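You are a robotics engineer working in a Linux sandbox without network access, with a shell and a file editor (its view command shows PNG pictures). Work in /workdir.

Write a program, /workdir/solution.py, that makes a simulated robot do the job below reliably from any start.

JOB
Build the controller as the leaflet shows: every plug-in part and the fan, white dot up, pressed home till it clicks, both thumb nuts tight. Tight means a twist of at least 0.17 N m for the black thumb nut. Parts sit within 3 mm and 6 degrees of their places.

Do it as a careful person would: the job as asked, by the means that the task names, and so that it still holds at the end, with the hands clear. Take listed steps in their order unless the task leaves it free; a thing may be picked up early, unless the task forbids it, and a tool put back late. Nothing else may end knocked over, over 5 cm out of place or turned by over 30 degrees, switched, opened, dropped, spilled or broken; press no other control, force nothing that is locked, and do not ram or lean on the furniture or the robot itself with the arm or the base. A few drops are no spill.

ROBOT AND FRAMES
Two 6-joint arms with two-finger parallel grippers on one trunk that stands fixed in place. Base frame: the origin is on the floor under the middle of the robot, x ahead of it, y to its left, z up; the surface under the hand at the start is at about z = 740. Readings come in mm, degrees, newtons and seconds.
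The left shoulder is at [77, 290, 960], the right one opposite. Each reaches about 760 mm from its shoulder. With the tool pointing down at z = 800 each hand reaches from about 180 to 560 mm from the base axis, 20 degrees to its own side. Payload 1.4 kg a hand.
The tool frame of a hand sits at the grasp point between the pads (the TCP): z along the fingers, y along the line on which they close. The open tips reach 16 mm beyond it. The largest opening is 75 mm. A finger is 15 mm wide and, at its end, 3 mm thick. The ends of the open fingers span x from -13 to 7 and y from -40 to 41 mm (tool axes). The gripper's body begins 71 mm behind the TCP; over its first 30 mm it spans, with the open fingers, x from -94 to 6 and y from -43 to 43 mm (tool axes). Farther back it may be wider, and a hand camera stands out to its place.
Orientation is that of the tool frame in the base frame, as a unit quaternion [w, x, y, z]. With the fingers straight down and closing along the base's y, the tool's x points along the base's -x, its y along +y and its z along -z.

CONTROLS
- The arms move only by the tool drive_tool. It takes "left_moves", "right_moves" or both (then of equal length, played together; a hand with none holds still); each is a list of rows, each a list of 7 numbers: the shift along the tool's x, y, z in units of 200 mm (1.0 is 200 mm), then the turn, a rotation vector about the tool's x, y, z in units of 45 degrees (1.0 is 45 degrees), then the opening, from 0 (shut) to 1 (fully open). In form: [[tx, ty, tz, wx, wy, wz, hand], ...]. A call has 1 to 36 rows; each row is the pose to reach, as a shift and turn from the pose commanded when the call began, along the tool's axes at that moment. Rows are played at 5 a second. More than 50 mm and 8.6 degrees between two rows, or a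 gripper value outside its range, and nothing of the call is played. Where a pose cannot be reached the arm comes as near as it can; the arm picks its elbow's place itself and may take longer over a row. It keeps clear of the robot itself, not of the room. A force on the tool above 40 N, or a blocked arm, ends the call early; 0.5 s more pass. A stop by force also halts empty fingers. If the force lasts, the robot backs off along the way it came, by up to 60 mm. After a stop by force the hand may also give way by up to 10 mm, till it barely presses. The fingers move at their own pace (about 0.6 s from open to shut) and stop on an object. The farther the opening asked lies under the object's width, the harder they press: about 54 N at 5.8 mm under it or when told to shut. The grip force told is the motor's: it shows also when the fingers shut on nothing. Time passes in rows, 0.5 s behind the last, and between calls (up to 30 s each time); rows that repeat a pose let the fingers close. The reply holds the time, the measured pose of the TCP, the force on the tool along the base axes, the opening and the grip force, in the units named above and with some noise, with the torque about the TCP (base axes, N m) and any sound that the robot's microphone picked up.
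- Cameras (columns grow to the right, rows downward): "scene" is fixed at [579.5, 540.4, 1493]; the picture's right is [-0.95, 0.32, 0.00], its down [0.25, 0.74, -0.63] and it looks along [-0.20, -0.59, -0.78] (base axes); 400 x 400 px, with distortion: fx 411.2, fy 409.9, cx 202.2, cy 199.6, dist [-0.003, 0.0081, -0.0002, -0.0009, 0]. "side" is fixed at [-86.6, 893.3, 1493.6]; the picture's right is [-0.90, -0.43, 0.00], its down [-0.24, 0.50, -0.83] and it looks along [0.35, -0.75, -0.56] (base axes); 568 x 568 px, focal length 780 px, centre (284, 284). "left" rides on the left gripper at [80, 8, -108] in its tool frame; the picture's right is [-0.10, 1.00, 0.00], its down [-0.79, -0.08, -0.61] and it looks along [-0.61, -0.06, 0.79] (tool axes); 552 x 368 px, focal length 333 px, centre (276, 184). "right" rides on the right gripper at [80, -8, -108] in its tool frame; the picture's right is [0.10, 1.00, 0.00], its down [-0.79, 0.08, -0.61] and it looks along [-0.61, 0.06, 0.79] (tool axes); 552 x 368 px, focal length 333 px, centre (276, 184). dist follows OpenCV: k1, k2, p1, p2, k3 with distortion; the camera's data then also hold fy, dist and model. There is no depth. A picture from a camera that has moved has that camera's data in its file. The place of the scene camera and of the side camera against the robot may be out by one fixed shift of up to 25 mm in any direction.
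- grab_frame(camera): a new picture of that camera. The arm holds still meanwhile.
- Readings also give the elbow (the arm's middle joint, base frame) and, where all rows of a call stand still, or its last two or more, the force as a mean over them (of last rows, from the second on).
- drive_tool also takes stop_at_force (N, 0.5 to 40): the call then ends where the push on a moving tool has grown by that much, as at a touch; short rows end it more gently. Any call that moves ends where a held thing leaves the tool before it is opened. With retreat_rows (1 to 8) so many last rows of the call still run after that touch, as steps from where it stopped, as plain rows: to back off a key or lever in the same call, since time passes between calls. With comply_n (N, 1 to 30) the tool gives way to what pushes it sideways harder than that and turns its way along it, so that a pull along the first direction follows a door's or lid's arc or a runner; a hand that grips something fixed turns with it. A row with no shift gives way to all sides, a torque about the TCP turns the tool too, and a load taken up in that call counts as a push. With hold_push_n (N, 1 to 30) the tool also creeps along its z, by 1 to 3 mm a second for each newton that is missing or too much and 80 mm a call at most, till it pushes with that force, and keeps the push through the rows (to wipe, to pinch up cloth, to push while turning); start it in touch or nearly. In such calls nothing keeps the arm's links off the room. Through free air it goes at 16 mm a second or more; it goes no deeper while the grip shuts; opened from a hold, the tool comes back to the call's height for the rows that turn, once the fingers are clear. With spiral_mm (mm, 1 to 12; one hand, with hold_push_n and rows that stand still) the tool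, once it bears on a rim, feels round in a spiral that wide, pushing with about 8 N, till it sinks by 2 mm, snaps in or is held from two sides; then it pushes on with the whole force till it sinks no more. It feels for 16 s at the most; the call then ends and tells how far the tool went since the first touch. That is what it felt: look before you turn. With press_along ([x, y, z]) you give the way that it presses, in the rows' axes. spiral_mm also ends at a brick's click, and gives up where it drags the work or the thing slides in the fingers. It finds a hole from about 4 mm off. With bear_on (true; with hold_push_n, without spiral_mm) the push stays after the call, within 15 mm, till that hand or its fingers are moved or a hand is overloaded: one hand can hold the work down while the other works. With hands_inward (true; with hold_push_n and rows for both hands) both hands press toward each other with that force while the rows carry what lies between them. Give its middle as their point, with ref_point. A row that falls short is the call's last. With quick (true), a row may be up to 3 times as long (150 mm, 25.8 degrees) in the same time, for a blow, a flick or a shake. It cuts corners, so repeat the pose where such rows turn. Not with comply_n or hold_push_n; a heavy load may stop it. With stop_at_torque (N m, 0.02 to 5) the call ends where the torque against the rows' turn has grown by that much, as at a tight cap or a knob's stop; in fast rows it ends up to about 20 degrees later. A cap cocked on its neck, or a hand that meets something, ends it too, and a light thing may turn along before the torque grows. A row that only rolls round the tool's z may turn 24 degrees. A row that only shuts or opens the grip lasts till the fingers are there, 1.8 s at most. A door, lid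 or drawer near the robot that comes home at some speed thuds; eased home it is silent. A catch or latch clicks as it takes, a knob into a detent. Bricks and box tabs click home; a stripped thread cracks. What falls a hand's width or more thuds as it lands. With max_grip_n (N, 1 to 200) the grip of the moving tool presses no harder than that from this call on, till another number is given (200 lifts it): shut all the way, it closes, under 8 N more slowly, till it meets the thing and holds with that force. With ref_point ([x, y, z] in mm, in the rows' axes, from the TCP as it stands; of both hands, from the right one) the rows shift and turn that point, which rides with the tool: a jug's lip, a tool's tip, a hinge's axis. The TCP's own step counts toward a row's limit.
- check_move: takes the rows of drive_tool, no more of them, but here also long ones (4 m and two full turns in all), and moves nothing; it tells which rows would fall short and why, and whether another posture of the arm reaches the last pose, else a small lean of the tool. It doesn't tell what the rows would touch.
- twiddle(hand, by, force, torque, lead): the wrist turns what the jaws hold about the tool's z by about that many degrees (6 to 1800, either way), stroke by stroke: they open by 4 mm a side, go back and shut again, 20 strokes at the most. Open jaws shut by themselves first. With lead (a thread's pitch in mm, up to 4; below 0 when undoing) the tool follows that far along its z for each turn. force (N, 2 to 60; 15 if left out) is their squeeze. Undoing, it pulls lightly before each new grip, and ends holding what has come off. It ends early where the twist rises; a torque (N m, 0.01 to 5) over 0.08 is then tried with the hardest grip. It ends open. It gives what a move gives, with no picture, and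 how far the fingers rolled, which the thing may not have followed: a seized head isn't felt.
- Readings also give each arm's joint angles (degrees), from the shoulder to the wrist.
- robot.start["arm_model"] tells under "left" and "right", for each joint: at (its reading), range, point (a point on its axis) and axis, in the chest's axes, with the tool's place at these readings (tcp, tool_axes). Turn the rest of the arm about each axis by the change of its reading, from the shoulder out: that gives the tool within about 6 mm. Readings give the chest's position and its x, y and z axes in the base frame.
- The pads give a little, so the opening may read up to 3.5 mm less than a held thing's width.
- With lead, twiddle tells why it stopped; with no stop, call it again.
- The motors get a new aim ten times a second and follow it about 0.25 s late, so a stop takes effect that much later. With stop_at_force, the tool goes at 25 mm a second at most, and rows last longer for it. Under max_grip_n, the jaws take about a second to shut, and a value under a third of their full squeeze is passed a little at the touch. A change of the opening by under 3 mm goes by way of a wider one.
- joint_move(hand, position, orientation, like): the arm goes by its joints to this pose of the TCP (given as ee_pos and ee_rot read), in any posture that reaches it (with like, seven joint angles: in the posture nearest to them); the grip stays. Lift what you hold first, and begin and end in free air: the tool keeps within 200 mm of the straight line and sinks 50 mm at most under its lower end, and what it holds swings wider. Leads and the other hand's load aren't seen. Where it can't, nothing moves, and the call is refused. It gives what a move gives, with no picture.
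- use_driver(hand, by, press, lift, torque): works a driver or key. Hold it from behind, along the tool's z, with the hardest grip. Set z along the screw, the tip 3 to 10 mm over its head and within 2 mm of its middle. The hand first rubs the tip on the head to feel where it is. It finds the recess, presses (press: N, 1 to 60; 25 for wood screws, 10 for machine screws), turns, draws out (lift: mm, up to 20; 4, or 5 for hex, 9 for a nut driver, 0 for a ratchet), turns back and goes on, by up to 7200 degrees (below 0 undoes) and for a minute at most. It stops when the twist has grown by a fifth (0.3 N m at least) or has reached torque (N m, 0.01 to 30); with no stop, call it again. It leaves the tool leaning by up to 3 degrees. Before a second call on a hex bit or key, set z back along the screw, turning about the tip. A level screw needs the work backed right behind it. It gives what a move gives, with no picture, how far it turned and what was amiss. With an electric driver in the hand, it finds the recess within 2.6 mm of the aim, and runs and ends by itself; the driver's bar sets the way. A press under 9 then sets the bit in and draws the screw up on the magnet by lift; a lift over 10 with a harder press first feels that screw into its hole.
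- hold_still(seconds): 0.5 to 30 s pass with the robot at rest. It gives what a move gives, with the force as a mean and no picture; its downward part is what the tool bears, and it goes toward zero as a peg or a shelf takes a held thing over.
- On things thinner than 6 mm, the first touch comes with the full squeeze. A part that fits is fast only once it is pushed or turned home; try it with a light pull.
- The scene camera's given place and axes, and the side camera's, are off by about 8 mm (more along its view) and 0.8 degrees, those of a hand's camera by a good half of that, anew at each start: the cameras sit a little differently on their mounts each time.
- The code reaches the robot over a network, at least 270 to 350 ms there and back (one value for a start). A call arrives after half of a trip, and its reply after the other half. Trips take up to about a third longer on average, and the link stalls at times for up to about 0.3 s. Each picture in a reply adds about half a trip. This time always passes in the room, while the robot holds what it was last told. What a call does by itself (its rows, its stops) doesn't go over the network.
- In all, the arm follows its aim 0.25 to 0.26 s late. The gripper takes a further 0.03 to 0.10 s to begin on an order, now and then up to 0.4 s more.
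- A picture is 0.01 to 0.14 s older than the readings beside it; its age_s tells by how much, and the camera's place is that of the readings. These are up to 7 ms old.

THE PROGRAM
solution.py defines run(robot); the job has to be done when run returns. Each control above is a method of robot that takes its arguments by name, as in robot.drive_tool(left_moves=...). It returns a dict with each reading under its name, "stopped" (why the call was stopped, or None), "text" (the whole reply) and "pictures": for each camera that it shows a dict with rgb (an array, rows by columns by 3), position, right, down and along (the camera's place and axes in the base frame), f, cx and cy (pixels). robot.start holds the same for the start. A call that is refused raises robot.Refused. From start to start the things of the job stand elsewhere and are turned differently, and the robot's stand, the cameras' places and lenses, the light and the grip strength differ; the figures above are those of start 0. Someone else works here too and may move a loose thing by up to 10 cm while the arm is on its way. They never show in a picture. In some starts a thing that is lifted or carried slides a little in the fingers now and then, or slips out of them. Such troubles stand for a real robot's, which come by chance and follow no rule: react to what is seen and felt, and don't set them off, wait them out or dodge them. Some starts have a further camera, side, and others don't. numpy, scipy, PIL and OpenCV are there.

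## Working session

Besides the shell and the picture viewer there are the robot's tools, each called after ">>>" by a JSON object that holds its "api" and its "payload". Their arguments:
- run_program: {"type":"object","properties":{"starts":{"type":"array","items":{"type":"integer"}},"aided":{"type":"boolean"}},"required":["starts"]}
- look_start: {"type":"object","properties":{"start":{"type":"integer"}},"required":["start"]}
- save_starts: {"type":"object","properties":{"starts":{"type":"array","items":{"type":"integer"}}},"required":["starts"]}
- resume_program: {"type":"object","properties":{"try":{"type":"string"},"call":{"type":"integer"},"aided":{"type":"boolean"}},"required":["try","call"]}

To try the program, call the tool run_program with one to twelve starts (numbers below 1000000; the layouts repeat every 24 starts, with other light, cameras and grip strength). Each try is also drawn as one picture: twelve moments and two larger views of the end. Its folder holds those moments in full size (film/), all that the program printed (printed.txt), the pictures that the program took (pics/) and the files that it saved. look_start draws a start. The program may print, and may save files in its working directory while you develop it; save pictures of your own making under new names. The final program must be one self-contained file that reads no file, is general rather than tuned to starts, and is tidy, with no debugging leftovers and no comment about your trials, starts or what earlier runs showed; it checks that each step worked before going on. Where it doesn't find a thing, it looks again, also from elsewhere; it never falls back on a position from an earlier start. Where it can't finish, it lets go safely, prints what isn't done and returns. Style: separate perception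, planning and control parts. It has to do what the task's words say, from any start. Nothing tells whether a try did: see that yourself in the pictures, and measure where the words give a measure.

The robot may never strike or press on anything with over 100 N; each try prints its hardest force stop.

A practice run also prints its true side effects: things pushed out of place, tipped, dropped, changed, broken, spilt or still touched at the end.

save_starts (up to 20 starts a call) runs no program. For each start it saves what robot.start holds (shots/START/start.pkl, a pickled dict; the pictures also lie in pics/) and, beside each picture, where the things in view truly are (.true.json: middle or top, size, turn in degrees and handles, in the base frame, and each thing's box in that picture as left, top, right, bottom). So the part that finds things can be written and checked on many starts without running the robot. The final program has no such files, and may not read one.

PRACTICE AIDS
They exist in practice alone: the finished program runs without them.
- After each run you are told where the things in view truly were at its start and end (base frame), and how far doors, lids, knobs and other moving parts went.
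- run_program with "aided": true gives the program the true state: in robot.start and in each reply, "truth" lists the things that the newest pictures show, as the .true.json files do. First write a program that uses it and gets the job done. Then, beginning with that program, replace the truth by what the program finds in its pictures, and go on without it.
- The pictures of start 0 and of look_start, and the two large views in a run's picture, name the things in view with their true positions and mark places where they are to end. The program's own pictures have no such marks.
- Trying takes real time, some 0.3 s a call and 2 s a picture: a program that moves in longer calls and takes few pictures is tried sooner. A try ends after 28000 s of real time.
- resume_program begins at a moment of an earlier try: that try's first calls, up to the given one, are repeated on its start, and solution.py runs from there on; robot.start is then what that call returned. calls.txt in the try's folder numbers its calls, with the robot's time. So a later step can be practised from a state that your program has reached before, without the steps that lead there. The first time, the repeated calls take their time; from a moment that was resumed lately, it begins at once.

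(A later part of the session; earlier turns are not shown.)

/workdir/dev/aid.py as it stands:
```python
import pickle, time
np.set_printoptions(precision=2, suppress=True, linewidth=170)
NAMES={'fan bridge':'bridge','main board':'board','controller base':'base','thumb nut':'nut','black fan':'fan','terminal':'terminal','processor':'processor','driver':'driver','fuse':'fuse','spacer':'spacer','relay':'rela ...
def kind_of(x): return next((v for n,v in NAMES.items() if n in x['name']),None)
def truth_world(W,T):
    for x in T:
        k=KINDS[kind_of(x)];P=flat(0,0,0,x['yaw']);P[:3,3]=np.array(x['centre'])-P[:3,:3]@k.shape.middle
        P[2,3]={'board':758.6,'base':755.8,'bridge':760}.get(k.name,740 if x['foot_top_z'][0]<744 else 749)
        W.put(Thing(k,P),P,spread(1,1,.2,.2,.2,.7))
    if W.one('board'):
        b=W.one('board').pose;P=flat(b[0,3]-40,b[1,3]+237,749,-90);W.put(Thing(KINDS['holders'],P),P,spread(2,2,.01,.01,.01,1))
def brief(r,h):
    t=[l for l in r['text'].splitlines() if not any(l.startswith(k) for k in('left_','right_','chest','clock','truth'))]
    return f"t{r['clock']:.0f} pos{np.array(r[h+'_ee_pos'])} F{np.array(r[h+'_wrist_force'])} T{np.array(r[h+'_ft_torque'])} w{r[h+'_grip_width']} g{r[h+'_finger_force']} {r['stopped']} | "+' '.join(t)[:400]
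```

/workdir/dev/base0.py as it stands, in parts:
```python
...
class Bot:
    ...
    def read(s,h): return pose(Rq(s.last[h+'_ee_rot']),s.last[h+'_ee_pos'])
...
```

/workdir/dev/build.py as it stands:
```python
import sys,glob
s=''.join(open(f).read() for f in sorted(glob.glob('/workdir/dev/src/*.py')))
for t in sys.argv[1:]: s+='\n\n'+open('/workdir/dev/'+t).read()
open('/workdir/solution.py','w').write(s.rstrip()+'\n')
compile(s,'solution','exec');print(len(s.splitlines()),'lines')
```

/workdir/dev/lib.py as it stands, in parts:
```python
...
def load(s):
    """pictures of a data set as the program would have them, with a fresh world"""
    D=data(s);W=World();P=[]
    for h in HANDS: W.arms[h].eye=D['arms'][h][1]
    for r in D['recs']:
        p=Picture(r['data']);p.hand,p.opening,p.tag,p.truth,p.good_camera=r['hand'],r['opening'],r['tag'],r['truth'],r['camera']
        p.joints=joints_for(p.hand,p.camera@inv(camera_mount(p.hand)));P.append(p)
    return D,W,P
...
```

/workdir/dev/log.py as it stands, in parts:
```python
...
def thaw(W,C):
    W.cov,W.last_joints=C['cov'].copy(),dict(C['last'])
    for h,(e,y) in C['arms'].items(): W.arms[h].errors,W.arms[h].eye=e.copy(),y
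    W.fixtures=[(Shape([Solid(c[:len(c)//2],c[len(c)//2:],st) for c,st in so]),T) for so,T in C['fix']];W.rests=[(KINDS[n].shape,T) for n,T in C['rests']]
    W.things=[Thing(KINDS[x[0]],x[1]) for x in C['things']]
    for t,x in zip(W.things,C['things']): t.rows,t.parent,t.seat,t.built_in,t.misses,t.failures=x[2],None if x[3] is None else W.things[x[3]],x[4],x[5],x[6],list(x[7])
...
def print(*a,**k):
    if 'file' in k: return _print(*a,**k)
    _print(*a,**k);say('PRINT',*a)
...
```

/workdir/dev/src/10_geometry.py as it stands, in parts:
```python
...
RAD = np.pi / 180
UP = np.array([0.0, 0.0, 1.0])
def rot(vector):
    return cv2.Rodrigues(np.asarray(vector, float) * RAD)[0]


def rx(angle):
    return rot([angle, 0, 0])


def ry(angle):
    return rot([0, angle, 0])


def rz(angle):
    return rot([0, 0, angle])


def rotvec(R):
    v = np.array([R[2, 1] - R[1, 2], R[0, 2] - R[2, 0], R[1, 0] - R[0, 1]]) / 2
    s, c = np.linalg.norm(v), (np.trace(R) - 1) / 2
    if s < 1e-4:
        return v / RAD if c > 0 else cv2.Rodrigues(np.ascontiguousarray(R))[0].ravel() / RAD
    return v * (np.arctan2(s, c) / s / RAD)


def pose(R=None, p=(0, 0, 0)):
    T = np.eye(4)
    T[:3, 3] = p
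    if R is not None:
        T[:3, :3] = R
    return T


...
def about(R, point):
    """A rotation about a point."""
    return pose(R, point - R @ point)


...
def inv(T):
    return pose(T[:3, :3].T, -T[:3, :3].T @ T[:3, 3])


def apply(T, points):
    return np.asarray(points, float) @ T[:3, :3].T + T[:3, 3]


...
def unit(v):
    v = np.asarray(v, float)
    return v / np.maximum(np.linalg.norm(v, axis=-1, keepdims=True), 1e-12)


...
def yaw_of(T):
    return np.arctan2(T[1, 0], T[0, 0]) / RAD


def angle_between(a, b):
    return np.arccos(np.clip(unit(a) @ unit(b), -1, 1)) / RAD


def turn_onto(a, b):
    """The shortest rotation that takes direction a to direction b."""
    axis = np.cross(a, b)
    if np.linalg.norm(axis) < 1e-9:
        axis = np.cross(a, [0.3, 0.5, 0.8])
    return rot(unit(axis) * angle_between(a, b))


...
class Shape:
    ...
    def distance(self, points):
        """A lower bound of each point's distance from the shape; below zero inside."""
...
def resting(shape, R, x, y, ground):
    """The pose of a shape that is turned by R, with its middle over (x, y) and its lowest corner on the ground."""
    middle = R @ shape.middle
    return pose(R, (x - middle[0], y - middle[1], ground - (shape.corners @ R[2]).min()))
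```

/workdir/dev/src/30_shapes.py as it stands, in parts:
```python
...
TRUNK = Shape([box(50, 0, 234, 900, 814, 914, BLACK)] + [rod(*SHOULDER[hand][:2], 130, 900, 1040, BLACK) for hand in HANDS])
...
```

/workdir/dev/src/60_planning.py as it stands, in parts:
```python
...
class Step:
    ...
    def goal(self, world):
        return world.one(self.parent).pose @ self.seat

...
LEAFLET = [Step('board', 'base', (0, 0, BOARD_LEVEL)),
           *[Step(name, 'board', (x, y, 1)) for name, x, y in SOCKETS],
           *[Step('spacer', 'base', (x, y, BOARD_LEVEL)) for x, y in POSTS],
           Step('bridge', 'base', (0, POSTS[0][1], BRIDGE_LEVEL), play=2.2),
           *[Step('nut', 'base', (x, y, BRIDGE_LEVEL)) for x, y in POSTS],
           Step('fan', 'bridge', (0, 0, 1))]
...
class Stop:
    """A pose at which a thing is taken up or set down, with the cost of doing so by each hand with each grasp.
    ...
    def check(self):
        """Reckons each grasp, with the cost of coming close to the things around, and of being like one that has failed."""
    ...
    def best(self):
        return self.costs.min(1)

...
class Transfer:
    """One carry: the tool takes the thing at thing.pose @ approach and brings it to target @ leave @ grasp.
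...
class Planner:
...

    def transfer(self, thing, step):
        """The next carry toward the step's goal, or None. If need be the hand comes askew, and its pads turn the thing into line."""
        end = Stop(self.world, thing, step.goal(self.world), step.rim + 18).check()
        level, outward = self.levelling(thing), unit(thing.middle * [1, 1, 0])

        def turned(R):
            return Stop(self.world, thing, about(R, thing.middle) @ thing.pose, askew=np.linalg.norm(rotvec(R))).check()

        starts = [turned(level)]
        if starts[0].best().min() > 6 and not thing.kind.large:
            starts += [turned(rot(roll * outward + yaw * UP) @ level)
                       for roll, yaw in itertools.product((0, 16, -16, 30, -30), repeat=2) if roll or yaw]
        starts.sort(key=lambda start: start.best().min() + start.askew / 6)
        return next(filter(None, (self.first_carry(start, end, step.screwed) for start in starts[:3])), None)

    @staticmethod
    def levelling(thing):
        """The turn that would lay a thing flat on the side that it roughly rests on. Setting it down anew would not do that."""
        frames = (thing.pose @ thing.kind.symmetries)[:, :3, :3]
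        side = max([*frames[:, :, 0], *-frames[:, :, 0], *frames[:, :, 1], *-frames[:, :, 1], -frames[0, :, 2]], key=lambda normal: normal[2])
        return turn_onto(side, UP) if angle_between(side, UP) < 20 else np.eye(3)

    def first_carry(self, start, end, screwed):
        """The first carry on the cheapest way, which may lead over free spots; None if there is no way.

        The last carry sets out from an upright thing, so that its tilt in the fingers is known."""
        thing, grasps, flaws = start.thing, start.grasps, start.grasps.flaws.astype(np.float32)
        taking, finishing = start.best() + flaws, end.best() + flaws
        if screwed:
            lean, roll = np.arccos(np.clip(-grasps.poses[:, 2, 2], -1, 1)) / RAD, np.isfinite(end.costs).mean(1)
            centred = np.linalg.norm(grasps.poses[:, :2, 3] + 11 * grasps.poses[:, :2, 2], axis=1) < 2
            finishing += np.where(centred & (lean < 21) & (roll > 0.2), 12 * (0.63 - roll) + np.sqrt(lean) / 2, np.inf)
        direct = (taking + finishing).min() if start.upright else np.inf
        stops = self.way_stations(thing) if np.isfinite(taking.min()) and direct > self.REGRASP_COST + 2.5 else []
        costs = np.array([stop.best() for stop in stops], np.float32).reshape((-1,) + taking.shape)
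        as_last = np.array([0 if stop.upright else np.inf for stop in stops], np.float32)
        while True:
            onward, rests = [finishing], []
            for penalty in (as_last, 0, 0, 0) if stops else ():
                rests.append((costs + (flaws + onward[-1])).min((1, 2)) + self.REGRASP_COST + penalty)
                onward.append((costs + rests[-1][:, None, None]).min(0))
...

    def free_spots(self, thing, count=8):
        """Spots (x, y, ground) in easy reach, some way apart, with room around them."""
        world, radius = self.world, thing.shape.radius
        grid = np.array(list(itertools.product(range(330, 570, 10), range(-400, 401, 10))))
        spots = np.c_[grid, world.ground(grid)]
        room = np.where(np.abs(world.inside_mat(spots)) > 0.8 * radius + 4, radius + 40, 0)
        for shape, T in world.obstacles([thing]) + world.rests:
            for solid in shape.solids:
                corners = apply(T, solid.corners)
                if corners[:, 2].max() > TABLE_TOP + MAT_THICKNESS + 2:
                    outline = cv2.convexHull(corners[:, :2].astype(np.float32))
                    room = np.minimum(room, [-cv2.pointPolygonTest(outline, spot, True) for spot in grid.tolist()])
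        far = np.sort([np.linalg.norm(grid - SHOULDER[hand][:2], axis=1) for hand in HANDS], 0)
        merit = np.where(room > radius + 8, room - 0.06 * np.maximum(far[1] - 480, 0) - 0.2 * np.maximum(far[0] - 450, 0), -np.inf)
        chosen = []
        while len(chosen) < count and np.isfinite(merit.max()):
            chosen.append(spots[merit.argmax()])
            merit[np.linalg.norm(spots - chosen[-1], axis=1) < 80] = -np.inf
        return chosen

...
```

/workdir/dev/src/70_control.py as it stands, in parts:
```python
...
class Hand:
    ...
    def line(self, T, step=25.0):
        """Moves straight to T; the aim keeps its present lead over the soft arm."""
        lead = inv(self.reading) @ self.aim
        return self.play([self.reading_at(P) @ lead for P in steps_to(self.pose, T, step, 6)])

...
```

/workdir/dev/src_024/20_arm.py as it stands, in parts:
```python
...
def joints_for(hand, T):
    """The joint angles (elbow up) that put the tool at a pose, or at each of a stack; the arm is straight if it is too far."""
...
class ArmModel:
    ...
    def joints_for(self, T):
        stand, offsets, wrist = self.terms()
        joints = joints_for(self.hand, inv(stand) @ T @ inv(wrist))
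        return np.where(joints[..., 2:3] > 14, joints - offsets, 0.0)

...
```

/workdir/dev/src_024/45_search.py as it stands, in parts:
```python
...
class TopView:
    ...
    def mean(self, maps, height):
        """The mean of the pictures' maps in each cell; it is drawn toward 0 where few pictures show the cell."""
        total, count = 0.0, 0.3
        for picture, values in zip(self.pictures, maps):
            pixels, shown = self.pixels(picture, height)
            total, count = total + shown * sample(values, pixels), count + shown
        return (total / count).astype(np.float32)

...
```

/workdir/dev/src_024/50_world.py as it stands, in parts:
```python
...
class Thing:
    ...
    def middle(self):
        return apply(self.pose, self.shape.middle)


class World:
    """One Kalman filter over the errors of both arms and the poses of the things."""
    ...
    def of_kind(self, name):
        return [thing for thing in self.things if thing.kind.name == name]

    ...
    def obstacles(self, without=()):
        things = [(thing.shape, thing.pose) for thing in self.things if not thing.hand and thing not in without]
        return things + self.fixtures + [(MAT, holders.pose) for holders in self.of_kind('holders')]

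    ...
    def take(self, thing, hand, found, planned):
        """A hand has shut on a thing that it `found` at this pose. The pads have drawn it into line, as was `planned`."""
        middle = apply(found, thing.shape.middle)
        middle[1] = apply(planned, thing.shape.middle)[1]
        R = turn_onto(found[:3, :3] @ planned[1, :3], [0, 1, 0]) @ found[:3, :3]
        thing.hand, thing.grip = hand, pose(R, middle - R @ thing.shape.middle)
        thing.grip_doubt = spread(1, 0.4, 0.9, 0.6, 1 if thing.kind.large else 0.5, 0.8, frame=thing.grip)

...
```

```bash
cd /workdir/dev; grep -nE "^==|pick|enter (proc|driver)|PRINT" /workdir/runs/022_start50/log.txt | head -30 | cut -c1-190; echo; grep -nE "^==|pick|enter driver|PRINT" /workdir/runs/022_start56/log.txt | head -50 | cut -c1-190; cat q7.py
```

```text
18:  enter driver [442.  54. 759.] m1.91  [err [10.4 -6.6 -0.4] y-1 t0/2]
19:  enter driver [366. 113. 759.] m1.90  [err [11.2 -5.6 -0.4] y-0 t0/0]
20:  enter driver [620.  -7. 759.] m1.72  [err [ 9.8 -8.9 -0.4] y-1 t0/0]
32:  enter processor [638. 101. 754.] m1.48  [err [13.6 -9.2 -1. ] y-1 t20/20]
33:== board c33 t79 cpu28
35:  pick c36 right final=True w26.0 at[ 563. -174.  783.] lean20 q[16. 57. 65. 40. 96. 14.] grasp[10.   4.5 24.2]
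51:== processor c69 t165 cpu32
64:  enter processor [638. 102. 753.] m1.44  [err [13.3 -8.5 -1.6] y-0 t20/20]
66:  pick c86 left final=False w16.0 at[627.  99. 772.] lean39 q[ 23.  67.  54.  28. 109.   9.] grasp[16.5  0.  23.9] to[300. -20. 740.] tilt0
68:PRINT Trying again: the fingers missed the processor.
69:== processor c95 t224 cpu46
73:  enter processor [646. 100. 752.] m1.40  [err [ 12.4 -10.6  -0.6] y0 t13/14]
74:  pick c99 left final=False w16.0 at[638. 101. 770.] lean32 q[19. 75. 36. 40. 99. 16.] grasp[11.7  0.  24.3] to[300. -20. 740.] tilt0
81:PRINT Trying again: the processor could not be set down.
84:== processor c118 t263 cpu51
88:  enter processor [652.  92. 749.] m1.16  [err [ 15.3 -13.1  -1.3] y1 t0/3]
89:  pick c122 left final=False w16.0 at[642.  92. 765.] lean40 q[ 21.  68.  53.  22. 104.  15.] grasp[10.3  0.  25.1] to[300. -20. 740.] tilt0
91:PRINT Trying again: the processor is no longer there.
92:== processor c125 t274 cpu54
96:  enter processor [649.  93. 749.] m1.10  [err [ 12.4 -12.1  -1.2] y2 t0/3]
97:  pick c129 left final=False w16.0 at[639.  93. 765.] lean40 q[ 22.  68.  54.  23. 105.  17.] grasp[10.3  0.  25.1] to[300. -20. 740.] tilt0
99:PRINT Trying again: the hand did not get round the processor.
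100:== processor c138 t294 cpu58
104:  enter processor [649.  92. 749.] m1.14  [err [ 12.3 -11.9  -1.2] y3 t0/3]
105:  pick c142 left final=False w16.0 at[639.  92. 765.] lean40 q[ 22.  69.  53.  24. 106.  18.] grasp[10.3  0.  25.1] to[300. -20. 740.] tilt0
112:PRINT Trying again: the processor could not be set down.
115:== processor c163 t335 cpu62
119:  enter processor [651.  91. 749.] m1.25  [err [ 13.2 -11.2  -1.3] y3 t0/3]
120:  pick c167 left final=False w16.0 at[641.  90. 765.] lean40 q[ 22.  71.  49.  27. 108.  22.] grasp[10.3  0.  25.1] to[300. -20. 740.] tilt0
125:== processor c183 t368 cpu67

19:  enter driver [328. -90. 750.] m1.70  [err [ 2.5 -5.6 -0.4] y-2 t0/0]
20:  enter driver [396. 124. 759.] m1.64  [err [ 6.4 -6.7 -0.3] y-1 t0/0]
21:  enter driver [715.  34. 749.] m1.41  [err [  7.3 -12.6  -0.9] y2 t180/180]
28:== board c26 t36 cpu22
30:  pick c28 right final=True w26.0 at[ 607. -126.  784.] lean30 q[20. 63. 56. 32. 99. 17.] grasp[10.   3.6 25.4]
39:== processor c48 t97 cpu26
44:  pick c53 left final=False w52.0 at[619. 139. 770.] lean30 q[16. 66. 53. 34. 99. 15.] grasp[ 0.  -8.3 21. ] to[300. -10. 740.] tilt0
49:== processor c70 t143 cpu31
54:  pick c74 right final=True w16.0 at[296.  -7. 768.] lean10 q[ 50.  37. 105.  35.  99.  77.] grasp[ 4.2  0.  27.6]
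63:== driver c102 t196 cpu36
67:  enter driver [329. -89. 750.] m1.72  [err [ 2.7 -4.5 -0.4] y-2 t0/0]
68:  pick c106 right final=True w18.3 at[327. -88. 768.] lean5 q[ 37.  34. 111.  31.  92.  41.] grasp[-1.3  0.  28.6]
77:== driver c132 t244 cpu41
81:  enter driver [397. 124. 758.] m1.79  [err [ 6.6 -7.1 -1. ] y-0 t0/0]
82:  pick c137 left final=True w13.7 at[395. 120. 775.] lean15 q[ 27.  37. 104.  42. 105.  89.] grasp[ 0.   4.  26.6]
91:== driver c167 t300 cpu47
95:  enter driver [716.  31. 748.] m1.56  [err [  8.2 -15.5  -1.9] y1 t178/180]
96:PRINT Trying again: there is no way to take the driver.
97:== driver c172 t308 cpu49
101:  enter driver [716.  32. 749.] m1.42  [err [  7.6 -15.   -1.4] y1 t179/180]
102:PRINT Trying again: there is no way to take the driver.
103:== driver c177 t315 cpu50
107:  enter driver [716.  32. 748.] m1.55  [err [  8.  -14.9  -1.5] y0 t179/180]
108:PRINT Trying again: there is no way to take the driver.
109:== driver c182 t322 cpu52
113:  enter driver [716.  32. 749.] m1.55  [err [  7.7 -14.5  -1.2] y1 t178/180]
114:PRINT Trying again: there is no way to take the driver.
115:== driver c187 t328 cpu53
119:  enter driver [716.  32. 749.] m1.50  [err [  8.2 -14.7  -1.4] y0 t178/180]
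120:PRINT Trying again: there is no way to take the driver.
121:== driver c192 t335 cpu55
125:  enter driver [717.  32. 748.] m1.64  [err [  8.7 -15.2  -1.6] y0 t179/180]
126:PRINT Trying again: there is no way to take the driver.
127:== driver c197 t342 cpu56
131:  enter driver [716.  32. 748.] m1.54  [err [  8.3 -14.7  -1.5] y0 t179/180]
132:PRINT Trying again: there is no way to take the driver.
133:== driver c202 t349 cpu58
137:  enter driver [716.  32. 748.] m1.61  [err [  8.2 -14.8  -1.5] y1 t178/180]
138:PRINT Trying again: there is no way to take the driver.
139:PRINT SKIP driver there is no way to take the driver
140:== fuse c207 t355 cpu59
145:  pick c211 left final=True w19.0 at[421. 240. 757.] lean35 q[-11.  52.  99.  45.  58.  75.] grasp[ 0.  13.9 24.1]
154:== relay c241 t408 cpu64
159:  pick c245 right final=True w19.0 at[408.  74. 778.] lean15 q[48. 60. 60. 44. 87. -7.] grasp[ 0.   3.7 28.9]
167:== terminal c267 t455 cpu68
172:  pick c271 right final=True w16.0 at[316.  90. 768.] lean5 q[ 61.  57.  68.  51.  84. -59.] grasp[ 0.   1.1 27.7]
182:== terminal c300 t516 cpu72
187:  pick c304 right final=True w12.3 at[ 339. -164.  767.] lean0 q[ 28.  34. 113.  33.  89.  -8.] grasp[ 0.   0.  27.3]
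195:== spacer c328 t560 cpu75
200:  pick c332 right final=True w14.0 at[ 368. -111.  785.] lean10 q[ 32.  33. 108.  29.  92.  15.] grasp[-1.6  0.  45.4]
from q3 import *
D=data(32);recs=[r for r in D['recs'] if r['tag'][0]=='driver' and np.linalg.norm(np.array(r['tag'][1][:2])-(715,34))<40]
sheet([crop(r,np.array(r['tag'][1]),90,400) for r in recs[:3]],3)
W=world(32);print([ (T[:3,3].round(),yaw_of(T)) for sh,T in W.fixtures]);th=min(W.of_kind('driver'),key=lambda t:np.linalg.norm(t.middle[:2]-(715,34)));print(th.pose.round(2),apply(inv(W.fixtures[1][1]),th.middle))
```

```bash
cd /workdir/dev; cat > u2.py <<'EOF'
from q2 import *
def dbg(name,kind,near):
    C=pickle.load(open('/workdir/runs/'+name,'rb'));W=World();thaw(W,C);W.fixtures[0]=(TRUNK,np.eye(4));PL=Planner(W)
    th=min(W.of_kind(kind),key=lambda t:np.linalg.norm(t.middle[:2]-near));th.failures=[]
    print(name,th.middle.round(),'tilt',angle_between(th.pose[:3,2],UP).round(),'up',th.pose[2,:3].round(2),'yaw',yaw_of(th.pose).round())
    for sh,T in W.obstacles([th]):
        d=sh.distance(apply(inv(T)@th.pose,th.shape.points)).min()
        if d<40: print('   near',sh.low.round(),sh.high.round(),T[:3,3].round(),round(float(d),1))
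    level,outward=PL.levelling(th),unit(th.middle*[1,1,0])
    for roll in (0,16,-16,30,-30):
        print('  ',roll,[round(float(Stop(W,th,about(R,th.middle)@th.pose,askew=np.linalg.norm(rotvec(R))).check().best().min()),1) for yaw in (0,16,-16,30,-30) for R in [rot(roll*outward+yaw*UP)@level]])
    step=next(s for s in LEAFLET if s.kind.name==kind)
    tr=PL.transfer(th,step);print('  ->',tr and (tr.hand,tr.width,tr.final))
    return W,th
if __name__=='__main__':
    for n in (33,69,95,118): dbg(f'022_start50/state{n}.pkl','processor',(638,101))
    for n in (26,167,172,177,202): dbg(f'022_start56/state{n}.pkl','driver',(715,34))
EOF
timeout 400 python3 u2.py
```

```text
022_start50/state33.pkl [638. 101. 754.] tilt 20.0 up [ 0.29 -0.17  0.94] yaw -150.0
   near [-66. -73.   0.] [70. 68.  6.] [526.  71. 749.] 15.9
   near [   0. -210.    0.] [190. 210. 262.] [ 679. -155.  740.] 38.1
   near [ -83. -175.   -9.] [555. 103.  13.] [526.  71. 749.] -1.0
   0 [2.9, 2.4, 0.9, 6.5, 0.8]
   16 [2.4, 1.5, 1.8, 0.9, 3.9]
   -16 [0.8, 1.5, 0.6, 1.9, 0.6]
   30 [2.8, 1.6, 5.0, 3.5, inf]
   -30 [0.7, 0.7, 0.8, 1.8, 1.2]
  -> None
022_start50/state69.pkl [637. 101. 754.] tilt 20.0 up [ 0.3  -0.17  0.94] yaw -150.0
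   near [-66. -73.   0.] [70. 68.  6.] [526.  72. 749.] 15.2
   near [   0. -210.    0.] [190. 210. 262.] [ 679. -155.  740.] 38.4
   near [ -83. -175.   -9.] [555. 103.  13.] [526.  72. 749.] -1.2
   0 [2.4, 2.3, 0.9, 6.2, 0.8]
   16 [2.4, 1.5, 1.8, 0.9, 3.5]
   -16 [0.7, 1.5, 0.6, 1.8, 0.6]
   30 [2.7, 1.4, 4.4, 2.9, 11.9]
   -30 [0.7, 0.7, 0.7, 1.7, 1.3]
  -> None
022_start50/state95.pkl [638. 101. 754.] tilt 20.0 up [ 0.29 -0.17  0.94] yaw -149.0
   near [-66. -73.   0.] [70. 68.  6.] [526.  72. 749.] 15.9
   near [   0. -210.    0.] [190. 210. 262.] [ 679. -155.  740.] 38.4
   near [ -83. -175.   -9.] [555. 103.  13.] [526.  72. 749.] -1.3
   0 [3.4, inf, 1.0, 7.0, 0.9]
   16 [2.4, 1.4, 1.8, 1.0, 4.6]
   -16 [0.8, 1.8, 0.6, 2.0, 0.6]
   30 [2.4, 1.9, 5.6, 4.7, inf]
   -30 [0.7, 0.8, 0.8, 1.9, 1.3]
  -> None
022_start50/state118.pkl [650.  97. 751.] tilt 13.0 up [0.22 0.02 0.98] yaw 178.0
   near [-66. -73.   0.] [70. 68.  6.] [526.  72. 749.] 28.9
   near [   0. -210.    0.] [190. 210. 262.] [ 679. -155.  740.] 30.6
   near [ -83. -175.   -9.] [555. 103.  13.] [526.  72. 749.] -2.6
   0 [0.6, 0.8, 0.6, 1.2, 0.8]
   16 [0.9, 3.5, 0.8, inf, 0.9]
   -16 [0.6, 0.7, 0.7, 1.3, 1.1]
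   30 [1.6, 2.0, 1.5, inf, 1.9]
   -30 [0.9, 1.2, 1.1, 1.8, inf]
  -> ('left', np.float64(17.6), False)
022_start56/state26.pkl [715.  34. 749.] tilt 180.0 up [-0. -0. -1.] yaw 173.0
   near [   0. -210.    0.] [190. 210. 262.] [ 736. -115.  740.] 20.0
   near [ -83. -175.   -9.] [555. 103.  13.] [571. 120. 749.] 33.5
   0 [inf, inf, inf, inf, inf]
   16 [inf, inf, inf, inf, inf]
   -16 [inf, inf, inf, inf, inf]
   30 [inf, inf, inf, inf, inf]
   -30 [inf, 1.8, inf, 2.0, inf]
  -> None
022_start56/state167.pkl [713.  34. 749.] tilt 180.0 up [ 0.01 -0.   -1.  ] yaw 170.0
   near [   0. -210.    0.] [190. 210. 262.] [ 736. -115.  740.] 21.5
   near [ -83. -175.   -9.] [555. 103.  13.] [572. 120. 749.] 30.4
   0 [inf, inf, inf, inf, inf]
   16 [inf, inf, inf, inf, inf]
   -16 [inf, 2.2, inf, inf, inf]
   30 [inf, inf, inf, inf, inf]
   -30 [inf, 1.7, inf, 1.8, inf]
  -> None
022_start56/state172.pkl [716.  31. 748.] tilt 178.0 up [-0.03 -0.01 -1.  ] yaw -8.0
   near [   0. -210.    0.] [190. 210. 262.] [ 736. -115.  740.] 18.6
   near [ -83. -175.   -9.] [555. 103.  13.] [572. 120. 749.] 33.7
   0 [inf, inf, inf, inf, inf]
   16 [inf, inf, inf, inf, inf]
   -16 [inf, inf, inf, inf, inf]
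   30 [inf, inf, inf, inf, inf]
   -30 [inf, 2.3, inf, 2.6, inf]
  -> None
022_start56/state177.pkl [716.  32. 749.] tilt 179.0 up [-0.02 -0.   -1.  ] yaw -8.0
   near [   0. -210.    0.] [190. 210. 262.] [ 736. -115.  740.] 19.2
   near [ -83. -175.   -9.] [555. 103.  13.] [572. 120. 749.] 33.1
   0 [inf, inf, inf, inf, inf]
   16 [inf, inf, inf, inf, inf]
   -16 [inf, inf, inf, inf, inf]
   30 [inf, inf, inf, inf, inf]
   -30 [inf, 2.1, inf, 2.3, inf]
  -> None
022_start56/state202.pkl [716.  32. 748.] tilt 179.0 up [-0.02 -0.   -1.  ] yaw -9.0
   near [   0. -210.    0.] [190. 210. 262.] [ 736. -115.  740.] 18.6
   near [ -83. -175.   -9.] [555. 103.  13.] [572. 120. 749.] 33.8
   0 [inf, inf, inf, inf, inf]
   16 [inf, inf, inf, inf, inf]
   -16 [inf, inf, inf, inf, inf]
   30 [inf, inf, inf, inf, inf]
   -30 [inf, 2.2, inf, 2.4, inf]
  -> None
```

```bash
cd /workdir/dev; python3 - <<'EOF'
s=open('src/60_planning.py').read()
a=s.index('    def transfer(self, thing, step):');b=s.index('    def free_spots(')
new='''    def transfer(self, thing, step):
        """The first carry on the cheapest way to the step's goal, which may lead over free spots; None if there is no way.

        The last carry sets out from an upright thing, so that its tilt in the fingers is known."""
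        end = Stop(self.world, thing, step.goal(self.world), step.rim + 18).check()
        flaws, start = end.grasps.flaws.astype(np.float32), self.start(thing)
        finishing = end.best() + flaws + (self.screwing_costs(end) if step.screwed else 0)
        direct = start.best() + flaws + finishing + (0 if start.upright else np.inf)
        if direct.min() > self.REGRASP_COST + 2.5:
            askew = [] if thing.kind.large else list(itertools.product((0, 16, -16, 30, -30), repeat=2))[1:]
            starts = [start] + [self.start(thing, roll, yaw) for roll, yaw in askew]
            taking = np.array([start.best() + start.askew / 6 for start in starts])
            cost, stop, k, grasp = self.detour(self.way_stations(thing), taking.min(0) + flaws, finishing, flaws)
            if cost < direct.min():
                return Transfer(starts[taking[:, k, grasp].argmin()], stop, k, grasp, False)
        return Transfer(start, end, *np.unravel_index(direct.argmin(), direct.shape), True) if np.isfinite(direct.min()) else None

    def start(self, thing, roll=0, yaw=0):
        """The thing as a hand takes it to lie that comes askew by these angles; the pads will turn it into line.

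        One that rests roughly on a side is taken to lie flat on it, for setting it down anew would not make it flatter."""
        frames = (thing.pose @ thing.kind.symmetries)[:, :3, :3]
        side = max([*frames[:, :, 0], *-frames[:, :, 0], *frames[:, :, 1], *-frames[:, :, 1], -frames[0, :, 2]], key=lambda normal: normal[2])
        R = rot(roll * unit(thing.middle * [1, 1, 0]) + yaw * UP) @ (turn_onto(side, UP) if angle_between(side, UP) < 20 else np.eye(3))
        return Stop(self.world, thing, about(R, thing.middle) @ thing.pose, askew=np.linalg.norm(rotvec(R))).check()

    @staticmethod
    def screwing_costs(end):
        """A nut is best held straight and by its middle, and by the hand that can turn it farthest."""
        poses, roll = end.grasps.poses, np.isfinite(end.costs).mean(1)
        lean = np.arccos(np.clip(-poses[:, 2, 2], -1, 1)) / RAD
        centred = np.linalg.norm(poses[:, :2, 3] + 11 * poses[:, :2, 2], axis=1) < 2
        return np.where(centred & (lean < 21) & (roll > 0.2), 12 * (0.63 - roll) + np.sqrt(lean) / 2, np.inf)

    def detour(self, stops, taking, finishing, flaws):
        """The cheapest way over one to four of the stops: its cost, and the stop, hand and grasp of its first carry."""
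        costs = np.array([stop.best() for stop in stops], np.float32).reshape((-1,) + taking.shape)
        as_last = np.array([0 if stop.upright else np.inf for stop in stops], np.float32)
        while stops:
            onward, rests = [finishing], []
            for penalty in (as_last, 0, 0, 0):
                rests.append((costs + (flaws + onward[-1])).min((1, 2)) + self.REGRASP_COST + penalty)
                onward.append((costs + rests[-1][:, None, None]).min(0))
            totals = [(taking + cost).min() for cost in onward[1:]]
            if not np.isfinite(min(totals)):
                break
            way, here = [], taking
            for level in range(int(np.argmin(totals)), -1, -1):
                k, grasp = np.unravel_index((here + onward[level + 1]).argmin(), here.shape)
                index = (costs[:, k, grasp] + rests[level]).argmin()
                way.append((index, k, grasp))
                here = costs[index] + flaws
            unchecked = {index for index, _, _ in way if not stops[index].checked}
            if not unchecked:
                return (min(totals), stops[way[0][0]], *way[0][1:])
            for index in unchecked:
                costs[index] = stops[index].check().best()
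        return np.inf, None, None, None

    def way_stations(self, thing):
        """Ways to set a thing down for a new grip: upright, and also on its side or its head if it lies so or worse."""
        kind = thing.kind
        yaws = np.arange(0, 360 / len(kind.symmetries), 30)
        turns = [rz(yaw) for yaw in yaws]
        if thing.pose[2, 2] < 0.7:
            sides = [rx(90)] if len(kind.symmetries) > 2 else [rx(90), rx(-90) if len(kind.symmetries) == 1 else ry(90)]
            turns += [rz(yaw) @ side for side in sides for yaw in range(0, 360, 45)]
        if thing.pose[2, 2] < -0.7:
            turns += [rz(yaw) @ rx(180) for yaw in yaws]
        return [Stop(self.world, thing, resting(thing.shape, R, *spot)) for spot in self.free_spots(thing) for R in turns]

'''
open('src/60_planning.py','w').write(s[:a]+new+s[b:])
EOF
cat > u2.py <<'EOF'
from q2 import *
def dbg(name,kind,near):
    C=pickle.load(open('/workdir/runs/'+name,'rb'));W=World();thaw(W,C);W.fixtures[0]=(TRUNK,np.eye(4));PL=Planner(W)
    th=min(W.of_kind(kind),key=lambda t:np.linalg.norm(t.middle[:2]-near));th.failures=[]
    step=[s for s in LEAFLET if s.kind.name==kind][-1]
    for k in range(5):
        t=time.time();tr=PL.transfer(th,step);t=time.time()-t
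        if not tr: print(name,'NO WAY');break
        T=th.pose@tr.approach
        print(name,th.middle.round(),'tilt %.0f'%angle_between(th.pose[:3,2],UP),tr.hand,tr.width,'askew %.0f'%np.linalg.norm(rotvec((tr.approach@inv(tr.take@tr.grasp))[:3,:3])),'lean %.0f'%angle_between(T[:3,2],-UP),W.arms[tr.hand].joints_for(T).round(),tr.grasp[:3,3].round(),'%.0fs'%t)
        th.pose=tr.target@tr.leave
        if tr.final: break
if __name__=='__main__':
    for n in (69,95,118): dbg(f'022_start50/state{n}.pkl','processor',(638,101))
    for n in (167,172,202): dbg(f'022_start56/state{n}.pkl','driver',(715,34))
EOF
timeout 500 python3 u2.py
```

```text
022_start50/state69.pkl [637. 101. 754.] tilt 20 left 17.6 askew 16 lean 33 [ 22.  73.  38.  45. 111.  44.] [17.  0. 24.] 3s
022_start50/state69.pkl [330. 190. 749.] tilt 0 right 17.6 askew 0 lean 25 [ 65.  65.  54.  41. 104.  31.] [ 5.  0. 26.] 0s
022_start50/state95.pkl [638. 101. 754.] tilt 20 left 17.6 askew 16 lean 33 [ 22.  75.  35.  47. 112.  45.] [17.  0. 24.] 2s
022_start50/state95.pkl [330. 190. 749.] tilt 0 right 17.6 askew 0 lean 25 [ 65.  65.  54.  41. 104.  31.] [ 5.  0. 26.] 0s
022_start50/state118.pkl [650.  97. 751.] tilt 13 left 17.6 askew 0 lean 37 [ 20.  69.  52.  26. 100.  15.] [13.  0. 24.] 2s
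022_start50/state118.pkl [330. 190. 749.] tilt 0 right 17.6 askew 0 lean 25 [ 65.  65.  54.  40. 104.  31.] [ 5.  0. 26.] 0s
022_start56/state167.pkl [713.  34. 749.] tilt 180 left 16.0 askew 23 lean 53 [ 23.  82.  33.  16. 105.  32.] [11.  0. -9.] 11s
022_start56/state167.pkl [330.  10. 750.] tilt 180 left 8.0 askew 0 lean 55 [ 31.  33. 135. -23.  46. -41.] [  0. -11.  -6.] 11s
022_start56/state167.pkl [330. 220. 751.] tilt 90 right 13.7 askew 0 lean 50 [ 68.  53.  91. -13. 106.  14.] [ 0. -9. 26.] 4s
022_start56/state167.pkl [330. -70. 750.] tilt 0 right 18.3 askew 0 lean 0 [40. 41. 99. 39. 89.  8.] [ 0.  0. 28.] 1s
022_start56/state172.pkl [716.  31. 748.] tilt 178 left 16.0 askew 35 lean 53 [19. 81. 38. 10. 93. 41.] [ 10.   0. -10.] 9s
022_start56/state172.pkl [330. -70. 750.] tilt 180 left 8.0 askew 0 lean 55 [ 61.  38. 129. -35. 116.  21.] [  0. -11.  -6.] 11s
022_start56/state172.pkl [330. 220. 751.] tilt 90 right 13.7 askew 0 lean 50 [ 68.  53.  91. -13. 106.  14.] [ 0. -9. 26.] 4s
022_start56/state172.pkl [330. -70. 750.] tilt 0 right 18.3 askew 0 lean 0 [40. 41. 99. 39. 89.  8.] [ 0.  0. 28.] 1s
022_start56/state202.pkl [716.  32. 748.] tilt 179 left 16.0 askew 34 lean 53 [19. 81. 39. 10. 93. 41.] [ 10.   0. -10.] 8s
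022_start56/state202.pkl [330. -70. 750.] tilt 180 left 8.0 askew 0 lean 55 [ 61.  38. 129. -35. 116.  21.] [  0. -11.  -6.] 9s
022_start56/state202.pkl [330. 220. 751.] tilt 90 right 13.7 askew 0 lean 50 [ 68.  53.  91. -13. 106.  14.] [ 0. -9. 26.] 4s
022_start56/state202.pkl [330. -70. 750.] tilt 0 right 18.3 askew 0 lean 0 [40. 41. 99. 39. 89.  8.] [ 0.  0. 28.] 1s
```

```bash
cd /workdir/dev; timeout 200 python3 q2.py 26 42 2>&1 | cut -c1-170; python3 build.py aid.py log.py
```

```text
  processor [636. 103. 755.] tilt21 left w17.6 lean30/50 strain[0.5 0.5] room[5. 8.] -> [330. 190. 740.] tilt0 3s
  processor [330. 190. 749.] tilt0 right w17.6 lean25/25 strain[0.2 0. ] room[8.  2.2] final 0s
/workdir/dev/w26.pkl 23s
  processor [634. 189. 749.] tilt0 left w52.0 lean30/30 strain[0.1 0.1] room[2.6 2.8] -> [400. 400. 740.] tilt0 2s
  processor [400. 400. 749.] tilt0 left w17.6 lean5/5 strain[0.  0.1] room[8. 6.] final 0s
  driver [602.  43. 749.] tilt178 left w8.0 lean50/40 strain[0.5 0.1] room[2.  4.8] -> [400. 400. 751.] tilt90 9s
  driver [400. 390. 751.] tilt90 left w13.7 lean50/40 strain[0.2 0.1] room[5.  5.3] -> [400. 390. 740.] tilt0 3s
  driver [400. 390. 750.] tilt0 left w18.3 lean0/0 strain[0. 0.] room[8.  5.2] final 0s
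  terminal [508. 187. 755.] tilt91 left w16.0 lean15/15 strain[0.  0.1] room[3.5 7.3] -> [360. 251. 746.] tilt90 3s
  terminal [360. 240. 746.] tilt90 right w16.0 lean50/40 strain[0.1 0.1] room[4.2 6.1] -> [ 490. -340.  749.] tilt0 3s
  terminal [ 490. -340.  760.] tilt0 right w12.3 lean5/5 strain[0.  0.1] room[8.  5.1] final 0s
  nut [ 215. -214.  747.] tilt0 right w23.7 lean20/20 strain[0.1 0. ] room[5.4 6.4] -> [ 410. -260.  749.] tilt0 26s
  nut [ 410. -260.  756.] tilt0 right w23.7 lean0/0 strain[0.  0.1] room[4.3 3.8] final 6s
/workdir/dev/w42.pkl 70s
2383 lines
```

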